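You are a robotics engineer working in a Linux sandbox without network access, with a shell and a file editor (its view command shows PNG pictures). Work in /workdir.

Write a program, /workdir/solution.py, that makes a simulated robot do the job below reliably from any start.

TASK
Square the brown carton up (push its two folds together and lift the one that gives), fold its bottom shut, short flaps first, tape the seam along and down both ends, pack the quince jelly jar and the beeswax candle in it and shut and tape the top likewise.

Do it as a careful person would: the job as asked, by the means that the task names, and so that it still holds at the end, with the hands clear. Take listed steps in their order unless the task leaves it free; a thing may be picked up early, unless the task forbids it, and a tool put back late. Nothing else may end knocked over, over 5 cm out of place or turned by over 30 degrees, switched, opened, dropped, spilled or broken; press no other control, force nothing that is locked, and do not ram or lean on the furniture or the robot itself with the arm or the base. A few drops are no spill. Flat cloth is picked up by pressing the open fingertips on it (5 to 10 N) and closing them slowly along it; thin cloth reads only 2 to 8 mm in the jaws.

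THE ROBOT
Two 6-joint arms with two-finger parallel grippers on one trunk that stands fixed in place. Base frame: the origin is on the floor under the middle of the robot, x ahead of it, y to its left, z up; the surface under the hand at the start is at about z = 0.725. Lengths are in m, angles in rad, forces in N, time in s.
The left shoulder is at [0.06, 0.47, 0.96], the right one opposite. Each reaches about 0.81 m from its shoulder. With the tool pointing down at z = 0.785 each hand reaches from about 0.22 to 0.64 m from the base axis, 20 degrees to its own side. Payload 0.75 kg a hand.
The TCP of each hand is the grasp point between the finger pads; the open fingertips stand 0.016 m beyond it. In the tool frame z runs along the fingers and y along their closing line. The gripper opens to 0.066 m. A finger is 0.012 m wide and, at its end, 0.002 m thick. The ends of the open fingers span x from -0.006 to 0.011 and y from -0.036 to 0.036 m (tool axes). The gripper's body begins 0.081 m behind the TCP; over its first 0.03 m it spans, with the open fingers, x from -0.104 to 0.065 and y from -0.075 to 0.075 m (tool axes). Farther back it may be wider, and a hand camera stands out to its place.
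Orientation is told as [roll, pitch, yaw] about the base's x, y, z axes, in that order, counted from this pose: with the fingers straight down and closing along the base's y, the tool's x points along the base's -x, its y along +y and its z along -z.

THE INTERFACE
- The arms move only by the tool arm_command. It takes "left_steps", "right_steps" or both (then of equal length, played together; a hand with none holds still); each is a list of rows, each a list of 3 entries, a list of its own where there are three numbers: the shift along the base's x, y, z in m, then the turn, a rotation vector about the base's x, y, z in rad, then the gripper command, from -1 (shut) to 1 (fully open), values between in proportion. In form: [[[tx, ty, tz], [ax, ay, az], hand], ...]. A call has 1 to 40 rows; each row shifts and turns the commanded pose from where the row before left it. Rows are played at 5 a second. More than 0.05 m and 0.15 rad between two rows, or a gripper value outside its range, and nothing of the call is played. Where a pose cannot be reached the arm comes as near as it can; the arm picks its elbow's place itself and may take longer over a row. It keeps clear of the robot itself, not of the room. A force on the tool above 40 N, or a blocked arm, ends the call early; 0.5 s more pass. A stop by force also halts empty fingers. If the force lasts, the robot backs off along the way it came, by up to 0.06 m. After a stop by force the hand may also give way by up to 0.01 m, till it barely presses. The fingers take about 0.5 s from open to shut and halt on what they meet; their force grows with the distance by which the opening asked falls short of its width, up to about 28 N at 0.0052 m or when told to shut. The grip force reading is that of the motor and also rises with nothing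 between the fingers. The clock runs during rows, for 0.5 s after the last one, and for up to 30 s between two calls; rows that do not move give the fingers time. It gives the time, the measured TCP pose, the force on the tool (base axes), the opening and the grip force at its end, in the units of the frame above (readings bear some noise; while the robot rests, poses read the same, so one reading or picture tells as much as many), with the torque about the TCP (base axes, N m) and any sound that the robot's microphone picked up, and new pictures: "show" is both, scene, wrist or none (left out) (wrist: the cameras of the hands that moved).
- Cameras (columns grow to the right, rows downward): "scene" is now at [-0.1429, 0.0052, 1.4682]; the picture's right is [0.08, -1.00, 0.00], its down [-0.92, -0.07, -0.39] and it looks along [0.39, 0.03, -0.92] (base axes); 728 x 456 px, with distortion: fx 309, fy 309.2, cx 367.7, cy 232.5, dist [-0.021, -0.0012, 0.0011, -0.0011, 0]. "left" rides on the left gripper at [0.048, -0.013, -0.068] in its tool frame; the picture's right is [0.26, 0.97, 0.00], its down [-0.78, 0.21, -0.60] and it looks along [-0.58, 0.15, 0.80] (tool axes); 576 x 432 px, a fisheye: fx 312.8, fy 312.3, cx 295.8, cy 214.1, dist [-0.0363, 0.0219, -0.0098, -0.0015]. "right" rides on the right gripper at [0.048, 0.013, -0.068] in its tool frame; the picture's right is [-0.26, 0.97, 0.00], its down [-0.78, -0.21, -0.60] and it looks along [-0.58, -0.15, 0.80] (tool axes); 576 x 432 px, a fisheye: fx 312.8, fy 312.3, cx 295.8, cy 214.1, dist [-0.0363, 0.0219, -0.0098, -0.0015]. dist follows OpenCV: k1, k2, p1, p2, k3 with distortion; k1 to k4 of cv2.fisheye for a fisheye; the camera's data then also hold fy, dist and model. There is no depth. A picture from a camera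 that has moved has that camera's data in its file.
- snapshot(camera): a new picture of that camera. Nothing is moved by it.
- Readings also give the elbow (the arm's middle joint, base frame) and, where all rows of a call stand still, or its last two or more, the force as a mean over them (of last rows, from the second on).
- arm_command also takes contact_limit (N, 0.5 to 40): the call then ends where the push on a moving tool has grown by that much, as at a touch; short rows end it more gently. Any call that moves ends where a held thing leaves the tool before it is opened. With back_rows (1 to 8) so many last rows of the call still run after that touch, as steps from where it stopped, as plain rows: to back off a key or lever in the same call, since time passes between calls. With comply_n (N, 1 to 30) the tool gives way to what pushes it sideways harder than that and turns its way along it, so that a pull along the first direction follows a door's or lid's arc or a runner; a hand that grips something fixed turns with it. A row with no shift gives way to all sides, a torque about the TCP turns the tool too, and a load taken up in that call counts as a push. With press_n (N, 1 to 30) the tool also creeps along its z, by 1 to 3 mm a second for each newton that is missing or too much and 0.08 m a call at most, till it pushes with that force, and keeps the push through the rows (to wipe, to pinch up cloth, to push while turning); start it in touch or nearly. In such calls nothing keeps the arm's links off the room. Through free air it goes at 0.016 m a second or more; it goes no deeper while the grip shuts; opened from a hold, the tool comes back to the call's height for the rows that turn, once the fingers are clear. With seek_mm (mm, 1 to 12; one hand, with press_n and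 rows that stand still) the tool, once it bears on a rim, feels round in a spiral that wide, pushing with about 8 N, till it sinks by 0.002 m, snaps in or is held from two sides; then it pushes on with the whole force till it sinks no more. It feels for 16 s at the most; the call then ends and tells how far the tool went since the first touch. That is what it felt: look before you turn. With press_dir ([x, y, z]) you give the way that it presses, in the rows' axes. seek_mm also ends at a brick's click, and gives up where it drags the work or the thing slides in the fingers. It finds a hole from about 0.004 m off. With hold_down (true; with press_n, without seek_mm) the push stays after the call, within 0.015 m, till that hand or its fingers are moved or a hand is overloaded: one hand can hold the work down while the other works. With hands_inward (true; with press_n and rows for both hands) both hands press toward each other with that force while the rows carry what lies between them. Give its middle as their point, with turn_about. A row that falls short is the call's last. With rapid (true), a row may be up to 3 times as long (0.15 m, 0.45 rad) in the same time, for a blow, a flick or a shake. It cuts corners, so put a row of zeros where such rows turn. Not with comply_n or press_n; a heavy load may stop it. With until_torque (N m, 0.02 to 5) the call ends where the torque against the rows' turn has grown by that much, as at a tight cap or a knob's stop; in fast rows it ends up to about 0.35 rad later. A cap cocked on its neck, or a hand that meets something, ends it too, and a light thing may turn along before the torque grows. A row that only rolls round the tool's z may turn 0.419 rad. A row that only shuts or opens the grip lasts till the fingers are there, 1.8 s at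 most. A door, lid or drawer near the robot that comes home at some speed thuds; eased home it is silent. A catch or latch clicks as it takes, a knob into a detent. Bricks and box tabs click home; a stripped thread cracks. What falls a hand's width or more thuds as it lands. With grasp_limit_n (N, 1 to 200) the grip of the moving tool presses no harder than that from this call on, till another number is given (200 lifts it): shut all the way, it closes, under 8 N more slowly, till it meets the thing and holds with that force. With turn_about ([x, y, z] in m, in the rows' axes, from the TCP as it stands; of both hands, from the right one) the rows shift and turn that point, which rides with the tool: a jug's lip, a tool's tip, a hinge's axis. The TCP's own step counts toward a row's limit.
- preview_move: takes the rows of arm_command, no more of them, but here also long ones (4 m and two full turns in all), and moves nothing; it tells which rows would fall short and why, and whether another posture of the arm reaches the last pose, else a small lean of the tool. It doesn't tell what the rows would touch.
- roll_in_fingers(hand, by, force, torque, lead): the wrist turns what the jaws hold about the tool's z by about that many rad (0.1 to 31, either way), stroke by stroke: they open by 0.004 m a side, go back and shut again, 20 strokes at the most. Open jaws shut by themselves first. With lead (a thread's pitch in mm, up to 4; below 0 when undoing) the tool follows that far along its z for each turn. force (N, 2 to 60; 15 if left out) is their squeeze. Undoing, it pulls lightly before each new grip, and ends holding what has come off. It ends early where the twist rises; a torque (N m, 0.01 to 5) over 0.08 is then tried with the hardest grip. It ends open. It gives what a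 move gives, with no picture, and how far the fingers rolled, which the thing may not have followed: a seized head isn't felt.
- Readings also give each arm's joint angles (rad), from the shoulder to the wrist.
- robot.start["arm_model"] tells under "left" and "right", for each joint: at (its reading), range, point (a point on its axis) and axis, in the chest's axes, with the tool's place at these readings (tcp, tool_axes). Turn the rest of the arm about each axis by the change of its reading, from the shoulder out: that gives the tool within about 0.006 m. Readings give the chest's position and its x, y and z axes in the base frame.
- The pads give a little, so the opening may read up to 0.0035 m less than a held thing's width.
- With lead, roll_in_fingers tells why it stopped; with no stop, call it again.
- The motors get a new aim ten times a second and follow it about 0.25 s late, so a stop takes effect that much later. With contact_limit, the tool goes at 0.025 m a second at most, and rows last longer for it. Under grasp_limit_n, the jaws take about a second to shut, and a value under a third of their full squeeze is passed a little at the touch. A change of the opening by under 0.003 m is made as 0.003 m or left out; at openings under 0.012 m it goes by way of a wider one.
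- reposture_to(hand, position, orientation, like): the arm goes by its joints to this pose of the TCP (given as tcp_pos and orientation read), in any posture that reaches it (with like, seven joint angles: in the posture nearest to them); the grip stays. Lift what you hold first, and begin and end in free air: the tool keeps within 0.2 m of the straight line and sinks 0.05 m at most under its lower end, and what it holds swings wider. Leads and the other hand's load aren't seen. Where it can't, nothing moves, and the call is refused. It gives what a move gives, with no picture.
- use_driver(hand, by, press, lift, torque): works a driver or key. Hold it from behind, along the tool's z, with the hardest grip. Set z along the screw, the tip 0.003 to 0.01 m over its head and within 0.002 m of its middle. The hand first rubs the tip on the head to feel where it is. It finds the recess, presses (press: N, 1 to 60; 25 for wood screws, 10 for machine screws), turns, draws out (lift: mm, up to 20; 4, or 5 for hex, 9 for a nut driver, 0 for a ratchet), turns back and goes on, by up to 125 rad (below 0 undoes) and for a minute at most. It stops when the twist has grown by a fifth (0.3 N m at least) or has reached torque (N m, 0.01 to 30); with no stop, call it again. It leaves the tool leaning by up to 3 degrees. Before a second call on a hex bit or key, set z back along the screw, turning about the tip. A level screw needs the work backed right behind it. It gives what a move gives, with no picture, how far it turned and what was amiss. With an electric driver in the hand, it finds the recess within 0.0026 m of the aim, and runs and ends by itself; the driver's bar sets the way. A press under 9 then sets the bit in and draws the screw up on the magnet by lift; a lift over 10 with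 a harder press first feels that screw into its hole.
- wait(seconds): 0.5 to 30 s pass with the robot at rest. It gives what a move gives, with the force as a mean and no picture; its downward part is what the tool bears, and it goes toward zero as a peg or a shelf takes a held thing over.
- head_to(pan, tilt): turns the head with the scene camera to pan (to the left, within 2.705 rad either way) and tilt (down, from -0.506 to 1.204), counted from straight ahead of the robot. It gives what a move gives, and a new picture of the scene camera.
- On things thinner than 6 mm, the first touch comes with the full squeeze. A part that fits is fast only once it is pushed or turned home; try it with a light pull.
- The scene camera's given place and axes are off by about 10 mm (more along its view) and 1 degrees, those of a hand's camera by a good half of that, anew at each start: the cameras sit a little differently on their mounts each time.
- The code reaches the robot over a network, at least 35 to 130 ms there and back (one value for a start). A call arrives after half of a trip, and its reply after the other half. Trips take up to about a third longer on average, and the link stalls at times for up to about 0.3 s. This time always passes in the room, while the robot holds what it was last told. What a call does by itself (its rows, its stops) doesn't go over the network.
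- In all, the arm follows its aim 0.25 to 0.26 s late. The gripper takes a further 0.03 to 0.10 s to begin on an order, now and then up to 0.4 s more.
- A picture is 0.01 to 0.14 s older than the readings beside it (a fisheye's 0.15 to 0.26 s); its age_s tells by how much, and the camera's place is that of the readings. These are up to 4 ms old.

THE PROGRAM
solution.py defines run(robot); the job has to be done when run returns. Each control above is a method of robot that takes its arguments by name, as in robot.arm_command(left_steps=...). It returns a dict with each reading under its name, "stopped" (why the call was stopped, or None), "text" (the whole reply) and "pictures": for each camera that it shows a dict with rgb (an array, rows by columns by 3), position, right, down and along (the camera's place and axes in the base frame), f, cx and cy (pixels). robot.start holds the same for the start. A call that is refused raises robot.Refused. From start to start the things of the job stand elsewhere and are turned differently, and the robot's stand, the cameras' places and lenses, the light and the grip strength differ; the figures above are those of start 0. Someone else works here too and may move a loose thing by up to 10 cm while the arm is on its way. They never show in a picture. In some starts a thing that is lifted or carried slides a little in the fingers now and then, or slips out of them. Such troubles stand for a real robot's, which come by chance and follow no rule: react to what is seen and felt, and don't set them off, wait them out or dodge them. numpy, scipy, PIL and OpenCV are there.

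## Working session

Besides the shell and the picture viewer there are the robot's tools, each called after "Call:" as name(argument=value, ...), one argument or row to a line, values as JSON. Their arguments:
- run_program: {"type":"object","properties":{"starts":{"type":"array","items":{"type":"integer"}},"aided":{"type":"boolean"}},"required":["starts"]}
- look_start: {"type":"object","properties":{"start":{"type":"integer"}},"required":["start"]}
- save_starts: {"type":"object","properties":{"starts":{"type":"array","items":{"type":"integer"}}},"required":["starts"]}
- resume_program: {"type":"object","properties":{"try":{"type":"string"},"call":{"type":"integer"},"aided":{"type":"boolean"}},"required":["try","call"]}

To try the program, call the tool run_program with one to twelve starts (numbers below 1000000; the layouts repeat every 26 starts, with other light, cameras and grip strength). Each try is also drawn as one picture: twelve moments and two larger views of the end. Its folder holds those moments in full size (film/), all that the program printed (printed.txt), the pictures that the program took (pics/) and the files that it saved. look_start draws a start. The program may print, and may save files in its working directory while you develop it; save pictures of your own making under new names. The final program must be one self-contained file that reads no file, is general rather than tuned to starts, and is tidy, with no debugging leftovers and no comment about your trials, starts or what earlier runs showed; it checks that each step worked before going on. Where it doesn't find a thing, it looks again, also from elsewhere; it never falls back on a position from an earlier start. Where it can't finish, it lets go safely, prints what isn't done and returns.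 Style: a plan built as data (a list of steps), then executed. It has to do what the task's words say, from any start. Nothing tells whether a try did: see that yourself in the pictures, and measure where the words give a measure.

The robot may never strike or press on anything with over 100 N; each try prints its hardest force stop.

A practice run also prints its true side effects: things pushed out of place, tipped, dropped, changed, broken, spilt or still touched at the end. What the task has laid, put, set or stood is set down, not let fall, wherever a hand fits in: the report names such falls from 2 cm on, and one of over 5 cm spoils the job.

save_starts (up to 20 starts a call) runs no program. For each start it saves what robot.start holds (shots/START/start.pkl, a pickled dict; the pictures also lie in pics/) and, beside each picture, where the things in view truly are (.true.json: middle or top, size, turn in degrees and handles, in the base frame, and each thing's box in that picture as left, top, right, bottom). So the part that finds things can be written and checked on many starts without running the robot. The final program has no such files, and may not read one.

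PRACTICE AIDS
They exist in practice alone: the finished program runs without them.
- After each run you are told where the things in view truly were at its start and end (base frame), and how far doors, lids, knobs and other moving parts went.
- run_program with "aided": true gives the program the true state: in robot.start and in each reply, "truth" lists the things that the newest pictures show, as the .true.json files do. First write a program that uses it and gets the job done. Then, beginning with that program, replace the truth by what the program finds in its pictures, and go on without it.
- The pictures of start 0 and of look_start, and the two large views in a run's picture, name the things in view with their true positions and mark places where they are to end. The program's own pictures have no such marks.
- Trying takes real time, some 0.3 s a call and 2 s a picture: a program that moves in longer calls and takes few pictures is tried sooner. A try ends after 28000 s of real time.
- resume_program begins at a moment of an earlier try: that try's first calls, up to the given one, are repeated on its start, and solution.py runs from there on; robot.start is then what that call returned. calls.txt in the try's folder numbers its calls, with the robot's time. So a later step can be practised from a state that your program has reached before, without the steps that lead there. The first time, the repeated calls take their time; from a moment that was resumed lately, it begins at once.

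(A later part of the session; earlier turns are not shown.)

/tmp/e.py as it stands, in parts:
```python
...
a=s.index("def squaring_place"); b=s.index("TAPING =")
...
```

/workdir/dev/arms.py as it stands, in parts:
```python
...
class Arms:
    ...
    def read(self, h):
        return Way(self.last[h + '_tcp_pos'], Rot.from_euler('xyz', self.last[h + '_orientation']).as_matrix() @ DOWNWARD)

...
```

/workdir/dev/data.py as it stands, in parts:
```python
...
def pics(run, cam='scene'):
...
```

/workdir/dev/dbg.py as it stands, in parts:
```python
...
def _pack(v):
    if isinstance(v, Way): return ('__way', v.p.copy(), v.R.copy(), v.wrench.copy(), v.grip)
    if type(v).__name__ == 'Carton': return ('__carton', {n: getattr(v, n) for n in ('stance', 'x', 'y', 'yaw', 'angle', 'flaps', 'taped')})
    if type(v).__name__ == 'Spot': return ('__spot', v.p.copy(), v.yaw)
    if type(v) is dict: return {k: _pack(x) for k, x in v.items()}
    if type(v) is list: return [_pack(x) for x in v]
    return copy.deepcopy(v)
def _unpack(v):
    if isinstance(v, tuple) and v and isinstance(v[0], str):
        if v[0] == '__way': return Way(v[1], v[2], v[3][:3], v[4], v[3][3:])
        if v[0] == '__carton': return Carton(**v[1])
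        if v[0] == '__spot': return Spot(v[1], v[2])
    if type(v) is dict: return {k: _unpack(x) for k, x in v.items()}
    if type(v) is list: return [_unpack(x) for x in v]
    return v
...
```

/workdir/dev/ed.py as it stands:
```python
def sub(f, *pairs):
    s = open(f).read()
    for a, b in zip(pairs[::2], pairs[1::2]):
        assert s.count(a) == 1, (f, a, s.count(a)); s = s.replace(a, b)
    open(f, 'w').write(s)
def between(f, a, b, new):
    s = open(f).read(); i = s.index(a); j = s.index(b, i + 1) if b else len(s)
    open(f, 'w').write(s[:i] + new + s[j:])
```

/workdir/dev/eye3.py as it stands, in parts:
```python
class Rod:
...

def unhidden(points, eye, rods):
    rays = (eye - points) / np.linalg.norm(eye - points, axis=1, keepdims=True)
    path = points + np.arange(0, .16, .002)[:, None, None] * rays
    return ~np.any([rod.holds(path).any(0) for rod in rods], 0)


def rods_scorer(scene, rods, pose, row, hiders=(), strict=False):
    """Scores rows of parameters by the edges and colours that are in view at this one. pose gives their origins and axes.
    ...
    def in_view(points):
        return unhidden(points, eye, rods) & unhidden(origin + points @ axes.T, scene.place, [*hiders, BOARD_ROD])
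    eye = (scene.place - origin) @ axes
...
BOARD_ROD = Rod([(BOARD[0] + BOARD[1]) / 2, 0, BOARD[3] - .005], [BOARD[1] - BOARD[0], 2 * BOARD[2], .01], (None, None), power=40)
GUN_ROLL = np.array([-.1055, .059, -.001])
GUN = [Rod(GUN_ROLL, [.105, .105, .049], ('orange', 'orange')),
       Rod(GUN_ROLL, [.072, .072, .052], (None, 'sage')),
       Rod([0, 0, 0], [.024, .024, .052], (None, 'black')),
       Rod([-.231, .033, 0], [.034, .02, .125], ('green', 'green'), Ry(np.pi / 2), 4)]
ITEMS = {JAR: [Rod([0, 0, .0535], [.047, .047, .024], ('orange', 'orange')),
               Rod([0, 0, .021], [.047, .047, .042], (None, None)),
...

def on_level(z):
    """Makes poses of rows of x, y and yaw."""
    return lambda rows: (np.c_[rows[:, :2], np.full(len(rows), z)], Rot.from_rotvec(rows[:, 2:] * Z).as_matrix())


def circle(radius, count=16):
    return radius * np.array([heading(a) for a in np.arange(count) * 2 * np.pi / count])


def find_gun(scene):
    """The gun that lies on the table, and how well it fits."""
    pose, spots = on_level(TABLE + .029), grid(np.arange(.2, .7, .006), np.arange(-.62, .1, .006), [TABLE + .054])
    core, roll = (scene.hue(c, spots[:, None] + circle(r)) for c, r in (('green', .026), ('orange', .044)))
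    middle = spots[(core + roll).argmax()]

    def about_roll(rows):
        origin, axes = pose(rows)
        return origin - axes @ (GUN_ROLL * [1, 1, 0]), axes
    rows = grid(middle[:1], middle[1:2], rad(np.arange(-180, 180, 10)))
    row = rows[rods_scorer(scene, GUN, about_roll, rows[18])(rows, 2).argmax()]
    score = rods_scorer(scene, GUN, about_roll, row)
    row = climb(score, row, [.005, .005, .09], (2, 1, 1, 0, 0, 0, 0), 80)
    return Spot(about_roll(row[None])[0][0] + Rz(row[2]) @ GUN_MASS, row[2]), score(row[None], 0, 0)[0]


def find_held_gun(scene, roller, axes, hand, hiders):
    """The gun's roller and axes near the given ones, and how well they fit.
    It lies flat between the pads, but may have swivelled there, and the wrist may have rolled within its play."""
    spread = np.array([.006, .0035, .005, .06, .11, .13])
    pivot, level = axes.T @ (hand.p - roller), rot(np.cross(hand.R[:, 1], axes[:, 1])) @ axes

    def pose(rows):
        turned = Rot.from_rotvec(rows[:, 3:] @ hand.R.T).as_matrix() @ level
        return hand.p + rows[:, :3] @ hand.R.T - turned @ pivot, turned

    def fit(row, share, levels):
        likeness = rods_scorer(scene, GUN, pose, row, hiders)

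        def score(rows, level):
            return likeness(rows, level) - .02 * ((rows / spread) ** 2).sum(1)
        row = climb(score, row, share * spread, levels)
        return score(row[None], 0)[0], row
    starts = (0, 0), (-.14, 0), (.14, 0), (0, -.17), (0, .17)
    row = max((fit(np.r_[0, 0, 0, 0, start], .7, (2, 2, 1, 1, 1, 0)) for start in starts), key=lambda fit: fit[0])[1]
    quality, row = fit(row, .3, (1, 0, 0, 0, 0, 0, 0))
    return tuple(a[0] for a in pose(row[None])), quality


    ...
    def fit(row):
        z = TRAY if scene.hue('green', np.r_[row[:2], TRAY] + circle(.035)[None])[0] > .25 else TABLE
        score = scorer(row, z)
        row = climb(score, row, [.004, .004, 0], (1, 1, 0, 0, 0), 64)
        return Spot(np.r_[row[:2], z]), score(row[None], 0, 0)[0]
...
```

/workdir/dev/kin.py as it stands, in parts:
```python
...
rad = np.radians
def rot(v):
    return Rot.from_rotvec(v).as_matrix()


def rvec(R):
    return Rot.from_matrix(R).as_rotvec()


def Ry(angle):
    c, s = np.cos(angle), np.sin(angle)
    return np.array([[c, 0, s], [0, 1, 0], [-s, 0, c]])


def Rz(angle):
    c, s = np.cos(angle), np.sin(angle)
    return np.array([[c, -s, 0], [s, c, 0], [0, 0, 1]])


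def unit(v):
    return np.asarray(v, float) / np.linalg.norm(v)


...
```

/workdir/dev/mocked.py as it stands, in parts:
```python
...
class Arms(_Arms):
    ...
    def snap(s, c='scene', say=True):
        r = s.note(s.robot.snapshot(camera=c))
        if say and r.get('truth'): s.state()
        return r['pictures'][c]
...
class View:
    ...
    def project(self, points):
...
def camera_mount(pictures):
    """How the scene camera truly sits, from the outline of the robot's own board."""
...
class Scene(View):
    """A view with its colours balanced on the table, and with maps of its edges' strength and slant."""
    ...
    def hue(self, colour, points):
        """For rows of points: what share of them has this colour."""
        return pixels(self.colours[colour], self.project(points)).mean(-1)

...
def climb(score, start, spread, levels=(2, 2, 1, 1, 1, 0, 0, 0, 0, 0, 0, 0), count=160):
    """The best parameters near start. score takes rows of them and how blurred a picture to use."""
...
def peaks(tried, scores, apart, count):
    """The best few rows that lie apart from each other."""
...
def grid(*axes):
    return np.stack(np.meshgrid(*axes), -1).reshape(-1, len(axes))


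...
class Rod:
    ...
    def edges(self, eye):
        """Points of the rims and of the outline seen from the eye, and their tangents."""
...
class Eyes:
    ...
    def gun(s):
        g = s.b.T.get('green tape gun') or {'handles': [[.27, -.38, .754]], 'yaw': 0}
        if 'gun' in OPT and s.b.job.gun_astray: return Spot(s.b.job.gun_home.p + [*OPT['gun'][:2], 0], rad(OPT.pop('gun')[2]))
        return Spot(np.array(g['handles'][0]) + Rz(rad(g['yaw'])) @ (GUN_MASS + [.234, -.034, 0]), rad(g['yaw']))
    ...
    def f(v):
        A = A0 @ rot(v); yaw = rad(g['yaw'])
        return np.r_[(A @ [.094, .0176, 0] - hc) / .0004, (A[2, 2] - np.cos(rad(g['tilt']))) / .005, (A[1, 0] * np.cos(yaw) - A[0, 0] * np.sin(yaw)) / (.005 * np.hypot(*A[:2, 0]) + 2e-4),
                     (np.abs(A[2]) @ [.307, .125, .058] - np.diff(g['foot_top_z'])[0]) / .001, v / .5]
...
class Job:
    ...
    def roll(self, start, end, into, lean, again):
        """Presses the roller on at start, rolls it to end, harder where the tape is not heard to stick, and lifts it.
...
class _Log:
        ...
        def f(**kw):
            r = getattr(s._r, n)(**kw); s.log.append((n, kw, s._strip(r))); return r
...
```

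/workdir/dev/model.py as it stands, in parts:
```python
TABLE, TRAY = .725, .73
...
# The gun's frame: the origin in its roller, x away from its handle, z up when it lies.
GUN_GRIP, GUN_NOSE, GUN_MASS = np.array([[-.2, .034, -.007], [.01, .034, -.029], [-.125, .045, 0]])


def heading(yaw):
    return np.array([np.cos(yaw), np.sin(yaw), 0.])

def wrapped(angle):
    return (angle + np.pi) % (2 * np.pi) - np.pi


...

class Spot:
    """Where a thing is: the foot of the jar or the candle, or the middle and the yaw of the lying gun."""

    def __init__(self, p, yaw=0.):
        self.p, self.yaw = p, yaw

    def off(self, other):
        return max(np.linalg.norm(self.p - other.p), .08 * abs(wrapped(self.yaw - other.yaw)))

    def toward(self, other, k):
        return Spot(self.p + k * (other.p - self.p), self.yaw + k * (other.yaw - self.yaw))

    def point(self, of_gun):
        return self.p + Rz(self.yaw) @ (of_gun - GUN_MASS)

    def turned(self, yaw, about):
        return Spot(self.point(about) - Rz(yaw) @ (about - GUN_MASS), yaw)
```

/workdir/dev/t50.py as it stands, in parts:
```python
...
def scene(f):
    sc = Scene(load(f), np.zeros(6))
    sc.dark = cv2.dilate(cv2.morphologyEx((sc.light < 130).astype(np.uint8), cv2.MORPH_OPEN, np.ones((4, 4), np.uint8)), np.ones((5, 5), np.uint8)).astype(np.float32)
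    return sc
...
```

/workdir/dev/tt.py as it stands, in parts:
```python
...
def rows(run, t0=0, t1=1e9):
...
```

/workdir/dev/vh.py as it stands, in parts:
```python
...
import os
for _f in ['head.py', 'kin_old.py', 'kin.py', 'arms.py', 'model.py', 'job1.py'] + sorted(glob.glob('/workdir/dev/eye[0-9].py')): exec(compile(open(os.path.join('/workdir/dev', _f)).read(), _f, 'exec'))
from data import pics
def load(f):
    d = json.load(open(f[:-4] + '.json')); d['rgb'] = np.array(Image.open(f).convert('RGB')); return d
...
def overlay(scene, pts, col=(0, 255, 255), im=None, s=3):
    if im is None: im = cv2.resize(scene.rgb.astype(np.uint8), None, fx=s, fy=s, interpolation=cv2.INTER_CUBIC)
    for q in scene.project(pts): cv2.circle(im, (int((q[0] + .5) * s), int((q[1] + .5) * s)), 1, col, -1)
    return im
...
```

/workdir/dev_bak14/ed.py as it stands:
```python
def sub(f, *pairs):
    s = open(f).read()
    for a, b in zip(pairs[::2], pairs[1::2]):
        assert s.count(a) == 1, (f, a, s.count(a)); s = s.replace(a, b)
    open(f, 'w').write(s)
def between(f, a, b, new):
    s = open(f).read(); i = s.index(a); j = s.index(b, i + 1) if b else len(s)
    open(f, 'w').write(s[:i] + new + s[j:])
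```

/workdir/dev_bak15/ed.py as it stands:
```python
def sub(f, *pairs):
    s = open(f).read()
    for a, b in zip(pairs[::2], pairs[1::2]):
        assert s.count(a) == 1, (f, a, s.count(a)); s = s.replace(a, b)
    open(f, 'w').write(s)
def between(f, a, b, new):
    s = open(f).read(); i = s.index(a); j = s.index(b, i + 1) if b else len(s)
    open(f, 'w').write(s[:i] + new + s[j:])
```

View /workdir/v/a.png

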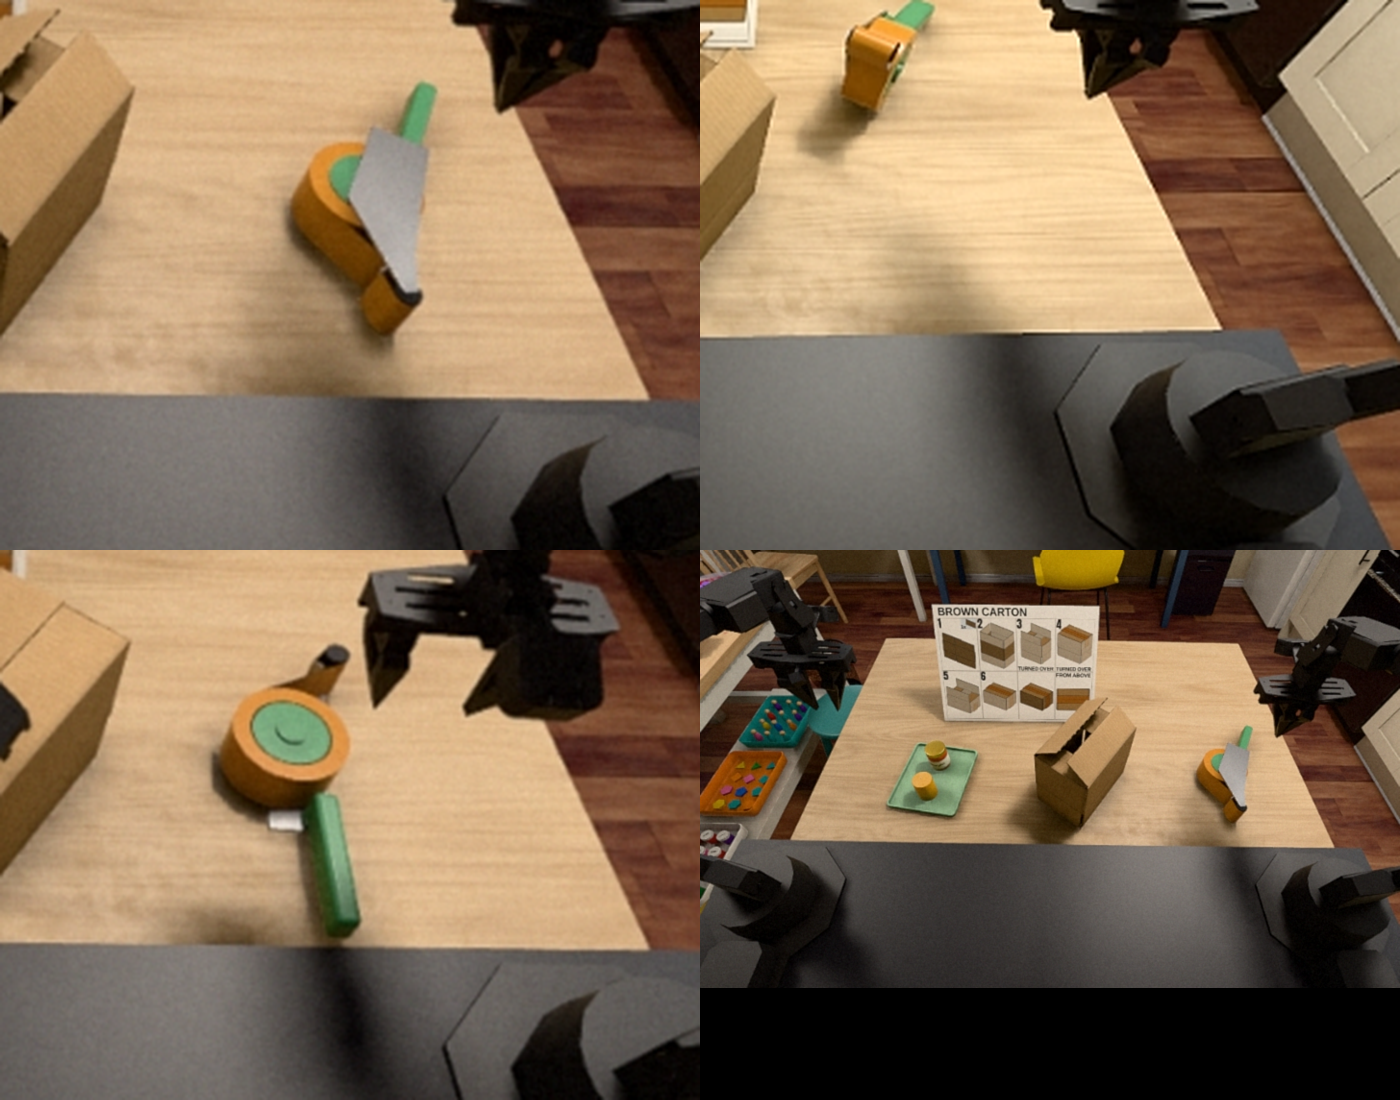

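```bash
cd /workdir; cp -r dev dev_bak16; cd dev; python3 - <<'E'
from ed import *
sub('model.py', """[-.125, .045, 0]])
""", """[-.125, .045, 0]])
# What the gun can lie on, with its axes at no yaw and the height of its middle.
GUN_LIES = {'plate': (np.eye(3), .029), 'back': (Ry(rad(184)), .028),
            'roll': (Ry(rad(-21)) @ rot(-np.pi / 2 * X), .059), 'roller': (Ry(rad(-7)) @ rot(np.pi / 2 * X), .042)}
""", "GUN_GRIP, GUN_NOSE, GUN_MASS = np.array([[-.2, .034, -.007], ", "GUN_GRIP, GUN_END, GUN_NOSE, GUN_MASS = np.array([[-.2, .034, -.007], [-.266, .034, -.004], ")
s = open('model.py').read(); i = s.index('class Spot:')
open('model.py', 'w').write(s[:i] + '''class Spot:
    """Where a thing is: the foot of the jar or the candle, or the middle, the yaw and the lie of the gun."""

    def __init__(self, p, yaw=0., lie='plate'):
        self.p, self.yaw, self.lie, self.axes = p, yaw, lie, Rz(yaw) @ GUN_LIES[lie][0]

    def off(self, other):
        return max(np.linalg.norm(self.p - other.p), .08 * np.linalg.norm(rvec(self.axes.T @ other.axes)))

    def toward(self, other, k):
        return Spot(self.p + k * (other.p - self.p), self.yaw + k * (other.yaw - self.yaw), self.lie)

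    def point(self, of_gun):
        return self.p + self.axes @ (of_gun - GUN_MASS)

    def turned(self, yaw, about):
        return Spot(self.point(about) - Rz(yaw) @ (about - GUN_MASS), yaw)
''')
s = open('eye3.py').read(); i = s.index('def find_gun('); j = s.index('def find_held_gun')
open('old/find_gun_old.py', 'w').write(s[i:j].replace('def find_gun(', 'def find_gun_old('))
open('eye3.py', 'w').write(s[:i] + '''def find_gun(scene):
    """The gun, however it lies on the table, and how well it fits."""
    tried, fits = grid(np.arange(.2, .8, .012), np.arange(-.63, .1, .012), rad(np.arange(-180, 180, 15))), []
    marks = {'green': np.linspace([-.28, .033, 0], [-.19, .033, 0], 4), 'orange': GUN_ROLL + circle(.045, 6)}
    for lie, (tilt, height) in GUN_LIES.items():
        pose = on_level(TABLE + height, tilt, GUN_MASS)
        origin, axes = pose(tried)
        hues = sum(scene.hue(colour, origin[:, None] + points @ axes.transpose(0, 2, 1)) for colour, points in marks.items())
        for row in peaks(tried, hues, [.025, .025, .4], 3):
            score = rods_scorer(scene, GUN, pose, row)
            row = climb(score, row, [.012, .012, .12], (2, 2, 1, 1, 0, 0, 0, 0), 80)
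            fits.append((Spot(np.r_[row[:2], TABLE + height], row[2], lie), score(row[None], 0, 0)[0]))
    find_gun.all = fits  #D
    return max(fits, key=lambda fit: fit[1])


''' + s[j:])
sub('eye3.py', '''def on_level(z):
    """Makes poses of rows of x, y and yaw."""
    return lambda rows: (np.c_[rows[:, :2], np.full(len(rows), z)], Rot.from_rotvec(rows[:, 2:] * Z).as_matrix())
''', '''def on_level(z, tilt=np.eye(3), middle=np.zeros(3)):
    """Makes origins and axes of rows of the middle's x and y, and the yaw."""
    def pose(rows):
        axes = Rot.from_rotvec(rows[:, 2:] * Z).as_matrix() @ tilt
        return np.c_[rows[:, :2], np.full(len(rows), z)] - axes @ middle, axes
    return pose
''')
sub('dbg.py', "('__spot', v.p.copy(), v.yaw)", "('__spot', v.p.copy(), v.yaw, v.lie)", "Spot(v[1], v[2])", "Spot(*v[1:])")
E
cat > t57.py <<'E'
from vh import *
exec(open('old/find_gun_old.py').read())
for spec in sys.argv[1:]:
    run, t0, t1, n = (spec.split(':') + ['0', '9999', '4'])[:4] if ':' not in spec else spec.split(':')
    P = pics(run); m = camera_mount([load(p['file']) for p in P if p['call'] == 'head_to'][:4]) if P[0]['call'] == 'head_to' else next(iter(pickle.load(open(glob.glob('../runs/' + run + '*')[0] + '/states.pkl', 'rb')).values()))['mount']
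    P = [p for p in P if float(t0) < p['t'] < float(t1) and 'green tape gun' in p['truth'] and p['truth']['green tape gun']['centre'][2] < .8]
    for p in P[::max(1, len(P) // int(n))][:int(n)]:
        sc = Scene(load(p['file']), m); g = p['truth']['green tape gun']; t = time.time(); f, q = find_gun(sc); t = time.time() - t
        print(run, p['t'], 'tilt', g['tilt'], f.lie, 'q %.2f old %.2f' % (q, find_gun_old(sc)[1]), np.array([max(b for a, b in find_gun.all if a.lie == l) for l in GUN_LIES]).round(1),
              'err', np.round((f.point(np.array([-.234, .034, 0])) - g['handles'][0]) * 1e3), '%.0f' % np.degrees(wrapped(np.arctan2(f.axes[1, 0], f.axes[0, 0]) - rad(g['yaw']))), '%.1fs' % t)
E
python3 t57.py 097_start32:345:999:6 097_start39:365:999:6 097_start26:0:9999:5 097_start29:0:9999:5
```

```text
Traceback (most recent call last):
  File "/workdir/dev/t57.py", line 8, in <module>
    sc = Scene(load(p['file']), m); g = p['truth']['green tape gun']; t = time.time(); f, q = find_gun(sc); t = time.time() - t
                                                                                              ~~~~~~~~^^^^
  File "/workdir/dev/eye3.py", line 91, in find_gun
    hues = sum(scene.hue(colour, origin[:, None] + points @ axes.transpose(0, 2, 1)) for colour, points in marks.items())
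  File "/workdir/dev/eye3.py", line 91, in <genexpr>
    hues = sum(scene.hue(colour, origin[:, None] + points @ axes.transpose(0, 2, 1)) for colour, points in marks.items())
               ~~~~~~~~~^^^^^^^^^^^^^^^^^^^^^^^^^^^^^^^^^^^^^^^^^^^^^^^^^^^^^^^^^^^^
  File "/workdir/dev/eye2.py", line 38, in hue
    return pixels(self.colours[colour], self.project(points)).mean(-1)
           ~~~~~~^^^^^^^^^^^^^^^^^^^^^^^^^^^^^^^^^^^^^^^^^^^^
  File "/workdir/dev/eye1.py", line 13, in pixels
    return cv2.remap(image, uv[..., 0], uv[..., 1], cv2.INTER_LINEAR)
           ~~~~~~~~~^^^^^^^^^^^^^^^^^^^^^^^^^^^^^^^^^^^^^^^^^^^^^^^^^
cv2.error: OpenCV(4.12.0) /io/opencv/modules/imgproc/src/imgwarp.cpp:1713: error: (-215:Assertion failed) dst.cols < SHRT_MAX && dst.rows < SHRT_MAX && src.cols < SHRT_MAX && src.rows < SHRT_MAX in function 'remap'
```

```bash
cd /workdir/dev; python3 - <<'E'
from ed import *
s = open('eye3.py').read(); i = s.index('def find_gun('); j = s.index('def find_held_gun')
open('eye3.py', 'w').write(s[:i] + '''def find_gun(scene):
    """The gun, however it lies on the table, and how well it fits. Its handle is taken to be at one of the greenest spots."""
    neck, fits = np.array([-.19, .033, 0]), []
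    marks = {'green': np.linspace(neck, neck - .09 * X, 4), 'orange': GUN_ROLL + circle(.045, 8)}
    for lie, (tilt, height) in GUN_LIES.items():
        z = TABLE + height + tilt[2] @ (neck - GUN_MASS)
        pose, spots = on_level(z, tilt, neck), grid(np.arange(.2, .8, .008), np.arange(-.66, .1, .008), [z])
        spots = spots[np.argsort(-scene.hue('green', spots[:, None] + circle(.004, 4)))[:160]]
        tried = np.array([[x, y, yaw] for x, y, _ in spots for yaw in rad(np.arange(-180, 180, 10))])
        origin, axes = pose(tried)
        hues = sum(scene.hue(colour, origin[:, None] + points @ axes.transpose(0, 2, 1)) for colour, points in marks.items())
        for row in peaks(tried, hues, [.02, .02, .3], 3):
            score = rods_scorer(scene, GUN, pose, row)
            row = climb(score, row, [.01, .01, .1], (2, 2, 1, 1, 0, 0, 0, 0), 80)
            origin, axes = (a[0] for a in pose(row[None]))
            fits.append((Spot(origin + axes @ GUN_MASS, row[2], lie), score(row[None], 0, 0)[0]))
    find_gun.all = fits  #D
    return max(fits, key=lambda fit: fit[1])


''' + s[j:])
E
python3 t57.py 097_start32:345:999:6 097_start39:365:999:6 097_start26:0:9999:5 097_start29:0:9999:5
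```

```text
097_start32 351.3 tilt 90 roll q 2.50 old 1.44 [1.1 1.1 2.5 2. ] err [32. -6. -2.] 1 0.6s
097_start32 383.6 tilt 90 roll q 2.61 old 1.19 [1.1 1.1 2.6 2.1] err [31. -4. -2.] 1 0.7s
097_start32 422.8 tilt 90 roll q 2.50 old 1.22 [1.1 1.  2.5 2. ] err [32. -5. -2.] 1 0.7s
097_start32 429.3 tilt 90 roll q 2.54 old 1.21 [1.1 1.  2.5 2. ] err [33. -6. -2.] 1 0.7s
097_start32 467.7 tilt 90 roll q 2.60 old 1.17 [1.  1.  2.6 2.1] err [36.  1. -2.] 1 0.7s
097_start32 498.5 tilt 90 roll q 2.49 old 1.32 [1.1 1.1 2.5 2. ] err [32. -6. -2.] 1 0.7s
097_start39 370.9 tilt 175 back q 2.20 old 1.33 [1.6 2.2 1.1 1. ] err [-14.   2.  -1.] -2 0.7s
097_start39 402.5 tilt 176 back q 2.25 old 1.08 [1.5 2.2 1.2 1.1] err [-8. -2. -1.] -1 0.7s
097_start39 444.1 tilt 176 back q 2.24 old 1.23 [1.1 2.2 1.1 1.2] err [-15.   1.  -1.] -1 0.7s
097_start39 451.1 tilt 175 roll q 1.20 old 1.29 [1.  1.2 1.2 1. ] err [-9. -2.  9.] -6 0.7s
097_start39 493.1 tilt 176 plate q 1.20 old 1.28 [1.2 1.1 0.8 1.2] err [10. 33.  8.] -2 0.7s
097_start39 527.5 tilt 176 back q 1.42 old 1.32 [1.2 1.4 1.3 1.3] err [-28.  16.  -1.] 159 0.7s
097_start26 7.3 tilt 0 plate q 4.05 old 4.04 [4. 3. 2. 2.] err [10. -1.  0.] 1 0.7s
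097_start26 110.2 tilt 0 plate q 3.82 old 3.82 [3.8 2.9 2.  2. ] err [ 7. -2.  0.] 1 0.7s
097_start26 272.1 tilt 0 plate q 3.89 old 3.89 [3.9 2.9 2.  2. ] err [ 7. -2.  0.] 1 0.7s
097_start26 447.6 tilt 0 plate q 3.81 old 3.81 [3.8 2.9 2.  1.9] err [ 7. -2.  0.] 1 0.7s
097_start26 784.6 tilt 0 plate q 3.89 old 3.87 [3.9 2.9 1.8 1.8] err [ 6. -2.  0.] 1 0.7s
097_start29 7.1 tilt 0 plate q 2.89 old 2.66 [2.9 2.3 1.5 1.5] err [ 17. -36.   0.] 1 0.7s
097_start29 72.9 tilt 0 plate q 3.85 old 3.86 [3.8 2.8 1.7 1.7] err [ -8. -24.   0.] 0 0.7s
097_start29 236.7 tilt 0 plate q 3.84 old 3.85 [3.8 2.8 1.8 1.7] err [ -8. -24.   0.] 0 0.7s
097_start29 512.9 tilt 0 plate q 3.83 old 3.82 [3.8 2.8 1.7 1.7] err [ -8. -24.   0.] 1 0.7s
097_start29 681.0 tilt 0 plate q 3.88 old 3.88 [3.9 2.8 1.7 1.8] err [ -8. -24.   0.] 0 0.7s
```

```bash
cd /workdir/dev; for s in 26 29 32 39; do grep "seen gun" ../runs/097_start$s/log.txt | head -2; done; python3 - <<'E'
from vh import *
for run in ('097_start29','097_start32'):
    P = pics(run); print([(p['call'], p['kw']) for p in P[:5]])
    print(camera_mount([load(p['file']) for p in P if p['call'] == 'head_to'][:4]), list(pickle.load(open('../runs/' + run + '/states.pkl', 'rb')).values())[-1]['mount'])
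E
```

```text
   seen gun [ 0.401 -0.349  0.754] yaw 7 q 3.85 err [1. 1. 0.] 0 tilt 0
   seen gun [ 0.396 -0.353  0.754] yaw 2 q 3.85 err [1. 1. 0.] -0 tilt 0
   seen gun [ 0.363 -0.389  0.754] yaw -11 q 3.83 err [ 2. -1.  0.] 0 tilt 0
   seen gun [ 0.361 -0.392  0.754] yaw -11 q 3.89 err [ 2. -1.  0.] 0 tilt 0
   seen gun [ 0.393 -0.343  0.754] yaw 4 q 3.85 err [2. 1. 0.] -0 tilt 0
   seen gun [0.348 0.014 0.754] yaw -170 q 1.28 err [-230.  442.   -3.] -316 tilt 90
   seen gun [ 0.399 -0.363  0.754] yaw -4 q 3.76 err [3. 0. 0.] 1 tilt 0
   seen gun [ 0.295 -0.063  0.754] yaw 9 q 1.46 err [-324.  430.    8.] -140 tilt 176
[('start', {}), ('head_to', {'pan': 0.6, 'tilt': 1.2}), ('head_to', {'pan': -0.6, 'tilt': 1.2}), ('head_to', {'pan': 0.0, 'tilt': 1.2}), ('head_to', {'pan': 0.0, 'tilt': 0.95})]
[-0.003  0.012  0.012  0.024 -0.015  0.004] [-0.003  0.012  0.012  0.024 -0.015  0.004]
[('start', {}), ('head_to', {'pan': 0.6, 'tilt': 1.2}), ('head_to', {'pan': -0.6, 'tilt': 1.2}), ('head_to', {'pan': 0.0, 'tilt': 1.2}), ('head_to', {'pan': 0.0, 'tilt': 0.95})]
[ 0.005  0.004  0.002 -0.014 -0.006  0.013] [ 0.005  0.004  0.002 -0.014 -0.006  0.013]
```

```bash
cd /workdir/dev; python3 - <<'E'
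from ed import *
s=open('t57.py').read(); i=s.index("m = camera_mount"); j=s.index("\n", i)
open('t57.py','w').write(s[:i]+"m = list(pickle.load(open(glob.glob('../runs/' + run + '*')[0] + '/states.pkl', 'rb')).values())[-1]['mount']"+s[j:])
E
python3 t57.py 097_start32:345:999:4 097_start39:365:999:12 097_start29:0:9999:3; python3 - <<'E'
from vh import *
run='097_start39'; m=list(pickle.load(open('../runs/' + run + '/states.pkl', 'rb')).values())[-1]['mount']
P=[p for p in pics(run) if p['t']>365]; out=[]
for p in (P[0], [q for q in P if q['t']>490 and q['call']=='snapshot'][0]):
    sc=Scene(load(p['file']), m); f,q=find_gun(sc)
    pts=np.array([f.point(x) for rod in GUN for x in rod.edges((sc.place-f.point(np.zeros(3)))@f.axes)[0]])
    im=overlay(sc,pts,s=5); out.append(im[850:1450,2400:2950])
    r=cv2.resize(np.dstack([sc.robot*255,sc.colours['green']*255,sc.colours['orange']*255]).astype(np.uint8),None,fx=5,fy=5,interpolation=0); out.append(r[850:1450,2400:2950])
Image.fromarray(np.hstack(out)).resize((1540,420)).save('/workdir/v/a.png')
E
```

```text
097_start32 351.3 tilt 90 roll q 2.62 old 1.37 [1.1 1.  2.6 2.1] err [-2.  0. -2.] 0 0.7s
097_start32 397.4 tilt 90 roll q 2.66 old 1.42 [1.1 0.9 2.7 2.1] err [-1. -0. -2.] 0 0.7s
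097_start32 441.6 tilt 90 roll q 2.58 old 1.30 [1.5 0.9 2.6 2.1] err [-3.  2. -2.] 1 0.7s
097_start32 481.0 tilt 90 roll q 2.62 old 1.43 [1.1 1.  2.6 2.1] err [-3. -0. -2.] 0 0.7s
097_start39 370.9 tilt 175 back q 2.17 old 1.37 [1.6 2.2 1.1 1. ] err [-4.  1. -1.] -1 0.7s
097_start39 397.0 tilt 175 back q 2.17 old 1.18 [1.3 2.2 1.1 1. ] err [-3.  1. -1.] -1 0.7s
097_start39 400.7 tilt 174 back q 2.08 old 1.46 [1.6 2.1 1.2 1. ] err [-4. -2. -1.] -1 0.7s
097_start39 404.0 tilt 176 back q 2.19 old 1.20 [0.9 2.2 1.1 1. ] err [-3.  0. -1.] -0 0.7s
097_start39 416.8 tilt 176 back q 2.19 old 1.15 [1.2 2.2 1.  1. ] err [-3.  0. -1.] -1 0.7s
097_start39 444.1 tilt 176 back q 2.22 old 1.21 [1.  2.2 1.1 1.1] err [-4. -1. -1.] -0 0.7s
097_start39 447.8 tilt 175 back q 1.94 old 1.25 [1.3 1.9 1.1 1.1] err [-2. -0. -1.] -0 0.7s
097_start39 451.1 tilt 176 back q 1.25 old 1.24 [1.  1.3 1.1 1.1] err [ 41. -39.  -1.] 170 0.7s
097_start39 463.8 tilt 176 back q 1.38 old 1.22 [1.1 1.4 1.1 1.1] err [ 39. -36.  -1.] 174 0.7s
097_start39 489.8 tilt 176 back q 2.21 old 1.26 [1.2 2.2 1.1 1.1] err [-5. -1. -1.] -0 0.7s
097_start39 493.1 tilt 176 back q 1.24 old 1.27 [1.2 1.2 1.1 1.2] err [36. 89. -1.] 44 0.7s
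097_start39 496.4 tilt 176 back q 1.28 old 1.20 [1.2 1.3 1.2 1.2] err [ 19. -20.  -1.] -178 0.7s
097_start29 7.1 tilt 0 plate q 2.97 old 2.94 [3.  2.3 1.5 1.4] err [ 2. -3.  0.] 0 0.7s
097_start29 156.8 tilt 0 plate q 2.68 old 2.68 [2.7 2.2 1.5 1.5] err [ 0. -2.  0.] 1 0.7s
097_start29 586.5 tilt 0 plate q 2.96 old 2.95 [3.  2.5 1.4 1.6] err [ 1. -1.  0.] 0 0.7s
```

View /workdir/v/a.png

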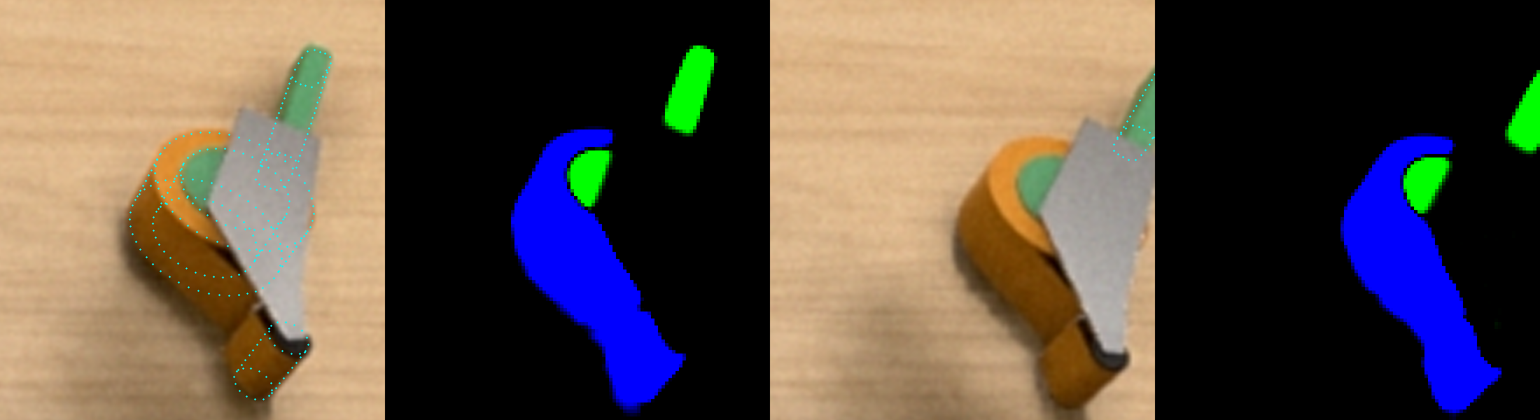

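```bash
cd /workdir/dev; python3 - <<'E'
from vh import *
run='097_start39'; m=list(pickle.load(open('../runs/' + run + '/states.pkl', 'rb')).values())[-1]['mount']
p=[p for p in pics(run) if p['t']>365][0]
sc=Scene(load(p['file']), m); f,q=find_gun(sc)
for c in [(243,108),(319,140),(306,340),(290,342),(211,206)]:
    uv=(np.array(c)/.7+[2400,850])/5-.5
    print(least_squares(lambda v: sc.project(f.point(np.r_[v,-.029]))-uv,[0,0]).x)
E
```

```text
[-0.184  0.073]
[-0.182  0.019]
[-0.002 -0.009]
[ 0.005 -0.001]
[-0.078  0.069]
```

```bash
cd /workdir/dev; python3 - <<'E'
from ed import *
sub('eye3.py', "def unhidden(", '''class Plate:
    """A thin polygon at a height z, its corners going round to the left."""

    def __init__(self, corners, z):
        self.corners = np.c_[corners, np.full(len(corners), z)]
        self.sides = np.roll(self.corners, -1, 0) - self.corners

    def holds(self, points):
        inward = np.cross(Z, self.sides) / np.linalg.norm(self.sides, axis=1, keepdims=True)
        return (points @ inward.T > (self.corners * inward).sum(1) + .0008).all(-1) & (np.abs(points[..., 2] - self.corners[0, 2]) < .0012)

    def edges(self, eye):
        samples = [(corner + far * unit(side), unit(side)) for corner, side in zip(self.corners, self.sides)
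                   for far in np.arange(0, np.linalg.norm(side), .007)]
        return [np.array(column) for column in zip(*samples)]

    def patches(self):
        return []


def unhidden(''', "ITEMS = {", "GUN_PLATE = Plate([[-.181, .072], [-.181, .019], [0, -.008], [.007, 0], [-.077, .07]], -.028)\nITEMS = {",
"neck, fits = np.array([-.19, .033, 0]), []\n    marks = {'green': np.linspace(neck, neck - .09 * X, 4), ", "anchor, fits = np.array([-.23, .033, 0]), []\n    marks = {'green': np.linspace(anchor, anchor - .055 * X, 4), ",
"(neck - GUN_MASS)", "(anchor - GUN_MASS)", "tilt, neck)", "tilt, anchor)", "score = rods_scorer(scene, GUN, pose, row)\n            row = climb(score, row, [.01,", "score = rods_scorer(scene, GUN + [GUN_PLATE], pose, row)\n            row = climb(score, row, [.01,")
E
python3 t57.py 097_start32:345:999:3 097_start39:365:999:12 097_start29:0:9999:4 097_start40:0:9999:4
```

```text
097_start32 351.3 tilt 90 roll q 2.81 old 1.37 [1.  1.  2.8 2.1] err [-2.  1. -2.] 1 0.8s
097_start32 424.5 tilt 90 roll q 2.81 old 1.28 [1.  1.  2.8 2.1] err [-3.  2. -2.] 0 0.8s
097_start32 470.9 tilt 90 roll q 2.77 old 1.27 [0.9 0.9 2.8 2.1] err [-2.  1. -2.] 1 0.8s
097_start39 370.9 tilt 175 back q 3.39 old 1.37 [1.5 3.4 1.2 1.2] err [-3.  1. -1.] -1 0.8s
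097_start39 397.0 tilt 175 back q 3.39 old 1.18 [1.6 3.4 1.2 1.2] err [-2.  1. -1.] -1 0.8s
097_start39 400.7 tilt 174 back q 3.30 old 1.46 [1.5 3.3 1.1 1.1] err [-4. -2. -1.] -2 0.7s
097_start39 404.0 tilt 176 back q 3.41 old 1.20 [1.6 3.4 1.2 1.1] err [-3.  0. -1.] -1 0.8s
097_start39 416.8 tilt 176 back q 3.41 old 1.15 [1.6 3.4 1.1 1.1] err [-2.  0. -1.] -1 0.8s
097_start39 444.1 tilt 176 plate q 1.58 old 1.21 [1.6 1.5 1.2 1.2] err [5. 7. 8.] -17 0.8s
097_start39 447.8 tilt 175 back q 3.12 old 1.25 [1.4 3.1 1.  1.1] err [-2. -1. -1.] -1 0.7s
097_start39 451.1 tilt 176 plate q 1.57 old 1.24 [1.6 1.5 0.9 1.2] err [8. 8. 8.] -17 0.8s
097_start39 463.8 tilt 176 plate q 1.59 old 1.22 [1.6 1.5 1.  1.1] err [6. 8. 8.] -17 0.8s
097_start39 489.8 tilt 176 back q 1.50 old 1.26 [1.2 1.5 1.2 1.1] err [ 39. -46.  -1.] 169 0.8s
097_start39 493.1 tilt 176 plate q 1.17 old 1.27 [1.2 0.6 1.  1. ] err [-68. 554.   8.] 38 0.8s
097_start39 496.4 tilt 176 back q 1.55 old 1.20 [1.2 1.5 1.3 1.2] err [ 50. -52.  -1.] 167 0.8s
097_start29 7.1 tilt 0 plate q 2.88 old 2.94 [2.9 1.6 1.2 1.1] err [ 3. -3.  0.] 0 0.8s
097_start29 96.0 tilt 0 plate q 3.67 old 3.84 [3.7 2.2 1.4 1.3] err [ 1. -1.  0.] 0 0.8s
097_start29 298.0 tilt 0 plate q 3.36 old 3.83 [3.4 2.1 1.4 1.3] err [ 2. -1.  0.] -0 0.8s
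097_start29 637.5 tilt 0 plate q 3.37 old 3.86 [3.4 2.2 1.4 1.3] err [ 2. -0.  0.] 0 0.8s
097_start40 7.5 tilt 0 plate q 3.58 old 3.72 [3.6 2.  1.5 1.3] err [ 1. -3.  0.] 1 0.8s
097_start40 92.0 tilt 0 plate q 3.45 old 3.56 [3.4 2.  1.5 1.4] err [ 2. -1.  0.] 1 0.8s
097_start40 298.8 tilt 0 plate q 3.44 old 3.56 [3.4 2.  1.5 1.4] err [ 1. -1.  0.] 1 0.8s
097_start40 633.3 tilt 0 plate q 3.40 old 3.55 [3.4 2.  1.5 1.4] err [ 1. -0.  0.] 0 0.8s
```

```bash
cd /workdir/dev; python3 - <<'E'
s = open('eye3.py').read(); i = s.index('def find_gun('); j = s.index('def find_held_gun')
open('eye3.py', 'w').write(s[:i] + '''def find_gun(scene):
    """The gun, however it lies on the table, and how well it fits. Its handle is looked for at the greenest spots."""
    handle, parts, fits = GUN[-1].centre, GUN + [GUN_PLATE], []
    spots = grid(np.arange(.2, .8, .008), np.arange(-.66, .1, .008), [TABLE + .025])
    spots = spots[np.argsort(-scene.hue('green', spots[:, None] + circle(.004, 4)))[:200]]
    for lie, (tilt, height) in GUN_LIES.items():
        pose = on_level(TABLE + height + tilt[2] @ (handle - GUN_MASS), tilt, handle)
        for yaws in rad(np.arange(-220, 140, 10)).reshape(4, -1):
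            tried = np.array([[x, y, yaw] for x, y, _ in spots for yaw in yaws])
            row = tried[rods_scorer(scene, parts, pose, tried[len(yaws) // 2])(tried, 2).argmax()]
            score = rods_scorer(scene, parts, pose, row)
            row = climb(score, row, [.007, .007, .08], (2, 1, 1, 0, 0, 0, 0), 80)
            origin, axes = (a[0] for a in pose(row[None]))
            fits.append((Spot(origin + axes @ GUN_MASS, wrapped(row[2]), lie), score(row[None], 0, 0)[0]))
    find_gun.all = fits  #D
    return max(fits, key=lambda fit: fit[1])


''' + s[j:])
E
python3 t57.py 097_start32:345:999:3 097_start39:365:999:12 097_start29:0:9999:4 097_start40:0:9999:4
```

```text
097_start32 351.3 tilt 90 roll q 2.81 old 1.37 [1.5 1.6 2.8 1.4] err [-2.  1. -2.] 1 2.6s
097_start32 424.5 tilt 90 roll q 2.81 old 1.28 [1.4 1.1 2.8 1.2] err [-3.  2. -2.] 1 2.7s
097_start32 470.9 tilt 90 roll q 2.77 old 1.27 [1.5 1.5 2.8 1.3] err [-2.  1. -2.] 1 2.7s
097_start39 370.9 tilt 175 back q 3.39 old 1.37 [1.5 3.4 1.2 1.1] err [-3.  1. -1.] -1 2.7s
097_start39 397.0 tilt 175 back q 3.39 old 1.18 [1.5 3.4 1.1 1.2] err [-2.  1. -1.] -1 2.8s
097_start39 400.7 tilt 174 back q 3.29 old 1.46 [1.5 3.3 1.2 1.1] err [-3. -2. -1.] -2 2.7s
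097_start39 404.0 tilt 176 back q 3.41 old 1.20 [1.6 3.4 1.1 1.1] err [-3.  0. -1.] -1 2.7s
097_start39 416.8 tilt 176 back q 3.40 old 1.15 [1.6 3.4 1.1 1.2] err [-2.  0. -1.] -1 2.7s
097_start39 444.1 tilt 176 back q 3.43 old 1.21 [1.6 3.4 1.1 1.2] err [-4. -1. -1.] -0 2.8s
097_start39 447.8 tilt 175 back q 3.12 old 1.25 [1.4 3.1 0.9 0.8] err [-1. -0. -1.] -1 2.7s
097_start39 451.1 tilt 176 back q 3.44 old 1.24 [1.6 3.4 1.1 1.2] err [-2.  0. -1.] -1 2.7s
097_start39 463.8 tilt 176 back q 3.42 old 1.22 [1.6 3.4 1.2 1.1] err [-3. -0. -1.] -0 2.6s
097_start39 489.8 tilt 176 back q 3.45 old 1.26 [1.5 3.4 1.2 1.2] err [-5. -1. -1.] -1 2.7s
097_start39 493.1 tilt 176 back q 2.77 old 1.27 [1.3 2.8 0.8 1. ] err [-2. -2. -1.] -1 2.8s
097_start39 496.4 tilt 176 back q 3.40 old 1.20 [1.4 3.4 1.1 1.3] err [-5.  0. -1.] -1 2.7s
097_start29 7.1 tilt 0 back q 3.25 old 2.94 [2.9 3.2 1.5 1.4] err [ 16. -10.  -9.] 178 2.6s
097_start29 96.0 tilt 0 plate q 3.66 old 3.84 [3.7 3.2 1.6 1.6] err [ 2. -1.  0.] -0 2.4s
097_start29 298.0 tilt 0 plate q 3.65 old 3.83 [3.7 2.6 1.6 1.6] err [ 2. -1.  0.] -0 2.3s
097_start29 637.5 tilt 0 plate q 3.66 old 3.86 [3.7 3.5 1.8 1.3] err [ 2. -1.  0.] 0 2.4s
097_start40 7.5 tilt 0 plate q 3.44 old 3.72 [3.4 2.6 1.6 1.4] err [ 2. -3.  0.] 1 2.5s
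097_start40 92.0 tilt 0 plate q 3.43 old 3.56 [3.4 2.9 1.7 1.7] err [ 1. -1.  0.] 1 2.5s
097_start40 298.8 tilt 0 plate q 3.42 old 3.56 [3.4 2.9 1.9 1.4] err [ 1. -1.  0.] 1 2.5s
097_start40 633.3 tilt 0 plate q 3.40 old 3.55 [3.4 2.8 1.8 1.7] err [ 1. -0.  0.] -0 2.6s
```

```bash
cd /workdir/dev; python3 - <<'E'
from ed import *
sub('eye3.py', "[*hiders, BOARD_ROD])", "hiders)", "np.arange(.2, .8, .008), np.arange(-.66, .1, .008)", "np.arange(.2, .8, .01), np.arange(-.66, .1, .01)", "[:200]", "[:130]", "np.arange(-220, 140, 10)", "np.arange(-217, 140, 15)",
 "rods_scorer(scene, GUN, pose, row, hiders)", "rods_scorer(scene, GUN, pose, row, [*hiders, BOARD_ROD])")
E
python3 t57.py 097_start32:345:999:3 097_start39:365:999:12 097_start29:0:9999:6 097_start40:0:9999:4 095_start19:0:9999:4 | cut -c5-
```

```text
start32 351.3 tilt 90 roll q 2.71 old 1.30 [1.3 1.1 2.7 1.2] err [-2.  3. -2.] 1 1.7s
start32 424.5 tilt 90 roll q 2.71 old 1.07 [1.2 1.  2.7 1.2] err [-3.  3. -2.] 1 1.8s
start32 470.9 tilt 90 roll q 2.66 old 1.20 [1.3 1.1 2.7 1.2] err [-2.  2. -2.] 1 1.7s
start39 370.9 tilt 175 back q 3.44 old 1.25 [1.5 3.4 1.2 1.2] err [-3.  1. -1.] -1 1.7s
start39 397.0 tilt 175 back q 3.43 old 1.15 [1.5 3.4 1.2 1.2] err [-2.  2. -1.] -1 1.7s
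start39 400.7 tilt 174 back q 3.30 old 1.13 [1.5 3.3 0.9 1.1] err [-4. -2. -1.] -1 1.8s
start39 404.0 tilt 176 back q 3.44 old 1.08 [1.5 3.4 1.2 1.1] err [-3.  0. -1.] -1 1.7s
start39 416.8 tilt 176 back q 3.44 old 1.12 [1.6 3.4 1.1 1.1] err [-2.  0. -1.] -1 1.7s
start39 444.1 tilt 176 back q 3.45 old 1.22 [1.6 3.5 1.1 1.2] err [-3. -1. -1.] -0 1.8s
start39 447.8 tilt 175 back q 3.12 old 1.28 [1.4 3.1 1.1 1. ] err [-1. -1. -1.] -1 1.8s
start39 451.1 tilt 176 back q 3.46 old 1.23 [1.6 3.5 1.1 1.2] err [-2. -0. -1.] -1 1.8s
start39 463.8 tilt 176 back q 3.45 old 0.97 [1.6 3.4 1.1 1.1] err [-3. -0. -1.] -0 1.8s
start39 489.8 tilt 176 back q 3.40 old 1.23 [1.5 3.4 1.1 1.1] err [-6. -1. -1.] -1 1.7s
start39 493.1 tilt 176 back q 2.80 old 1.21 [1.3 2.8 1.2 0.9] err [-2. -2. -1.] -1 1.7s
start39 496.4 tilt 176 back q 3.36 old 1.26 [1.5 3.4 1.1 1.2] err [-5.  0. -1.] -1 1.7s
start29 7.1 tilt 0 plate q 2.54 old 2.60 [2.5 1.4 1.3 1. ] err [ 3. -3.  0.] 0 1.6s
start29 41.6 tilt 0 plate q 2.79 old 2.94 [2.8 1.9 1.5 1.1] err [ 2. -1.  0.] 0 1.7s
start29 149.4 tilt 0 plate q 3.27 old 3.43 [3.3 1.9 1.3 1.2] err [ 2. -1.  0.] 0 1.7s
start29 296.4 tilt 0 plate q 3.27 old 3.43 [3.3 1.9 1.4 1.2] err [ 2. -1.  0.] 0 1.7s
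start29 541.0 tilt 0 plate q 3.27 old 3.45 [3.3 1.9 1.4 1.2] err [ 2. -1.  0.] 0 1.7s
start29 662.0 tilt 0 plate q 3.26 old 3.44 [3.3 1.9 1.4 1.2] err [ 3. -1.  0.] 0 1.7s
start40 7.5 tilt 0 plate q 3.44 old 3.61 [3.4 1.9 1.4 1.2] err [ 2. -3.  0.] 1 1.7s
start40 92.0 tilt 0 plate q 3.39 old 3.55 [3.4 2.  1.5 1.2] err [ 2. -1.  0.] 1 1.7s
start40 298.8 tilt 0 plate q 3.38 old 3.55 [3.4 2.  1.5 1.2] err [ 1. -1.  0.] 1 1.7s
start40 633.3 tilt 0 plate q 3.35 old 3.54 [3.3 1.9 1.4 1.2] err [ 2. -0.  0.] -0 1.7s
start19 7.0 tilt 0 plate q 3.63 old 3.81 [3.6 2.2 1.9 1.7] err [ 1. -2.  0.] -0 1.6s
start19 149.3 tilt 0 plate q 3.42 old 3.60 [3.4 2.4 1.8 1.6] err [-1.  2.  0.] -0 1.5s
start19 507.7 tilt 0 plate q 3.41 old 3.62 [3.4 2.2 1.8 1.5] err [1. 0. 0.] -0 1.6s
start19 710.3 tilt 0 plate q 3.48 old 3.68 [3.5 2.3 1.8 1.6] err [1. 0. 0.] -0 1.6s
```

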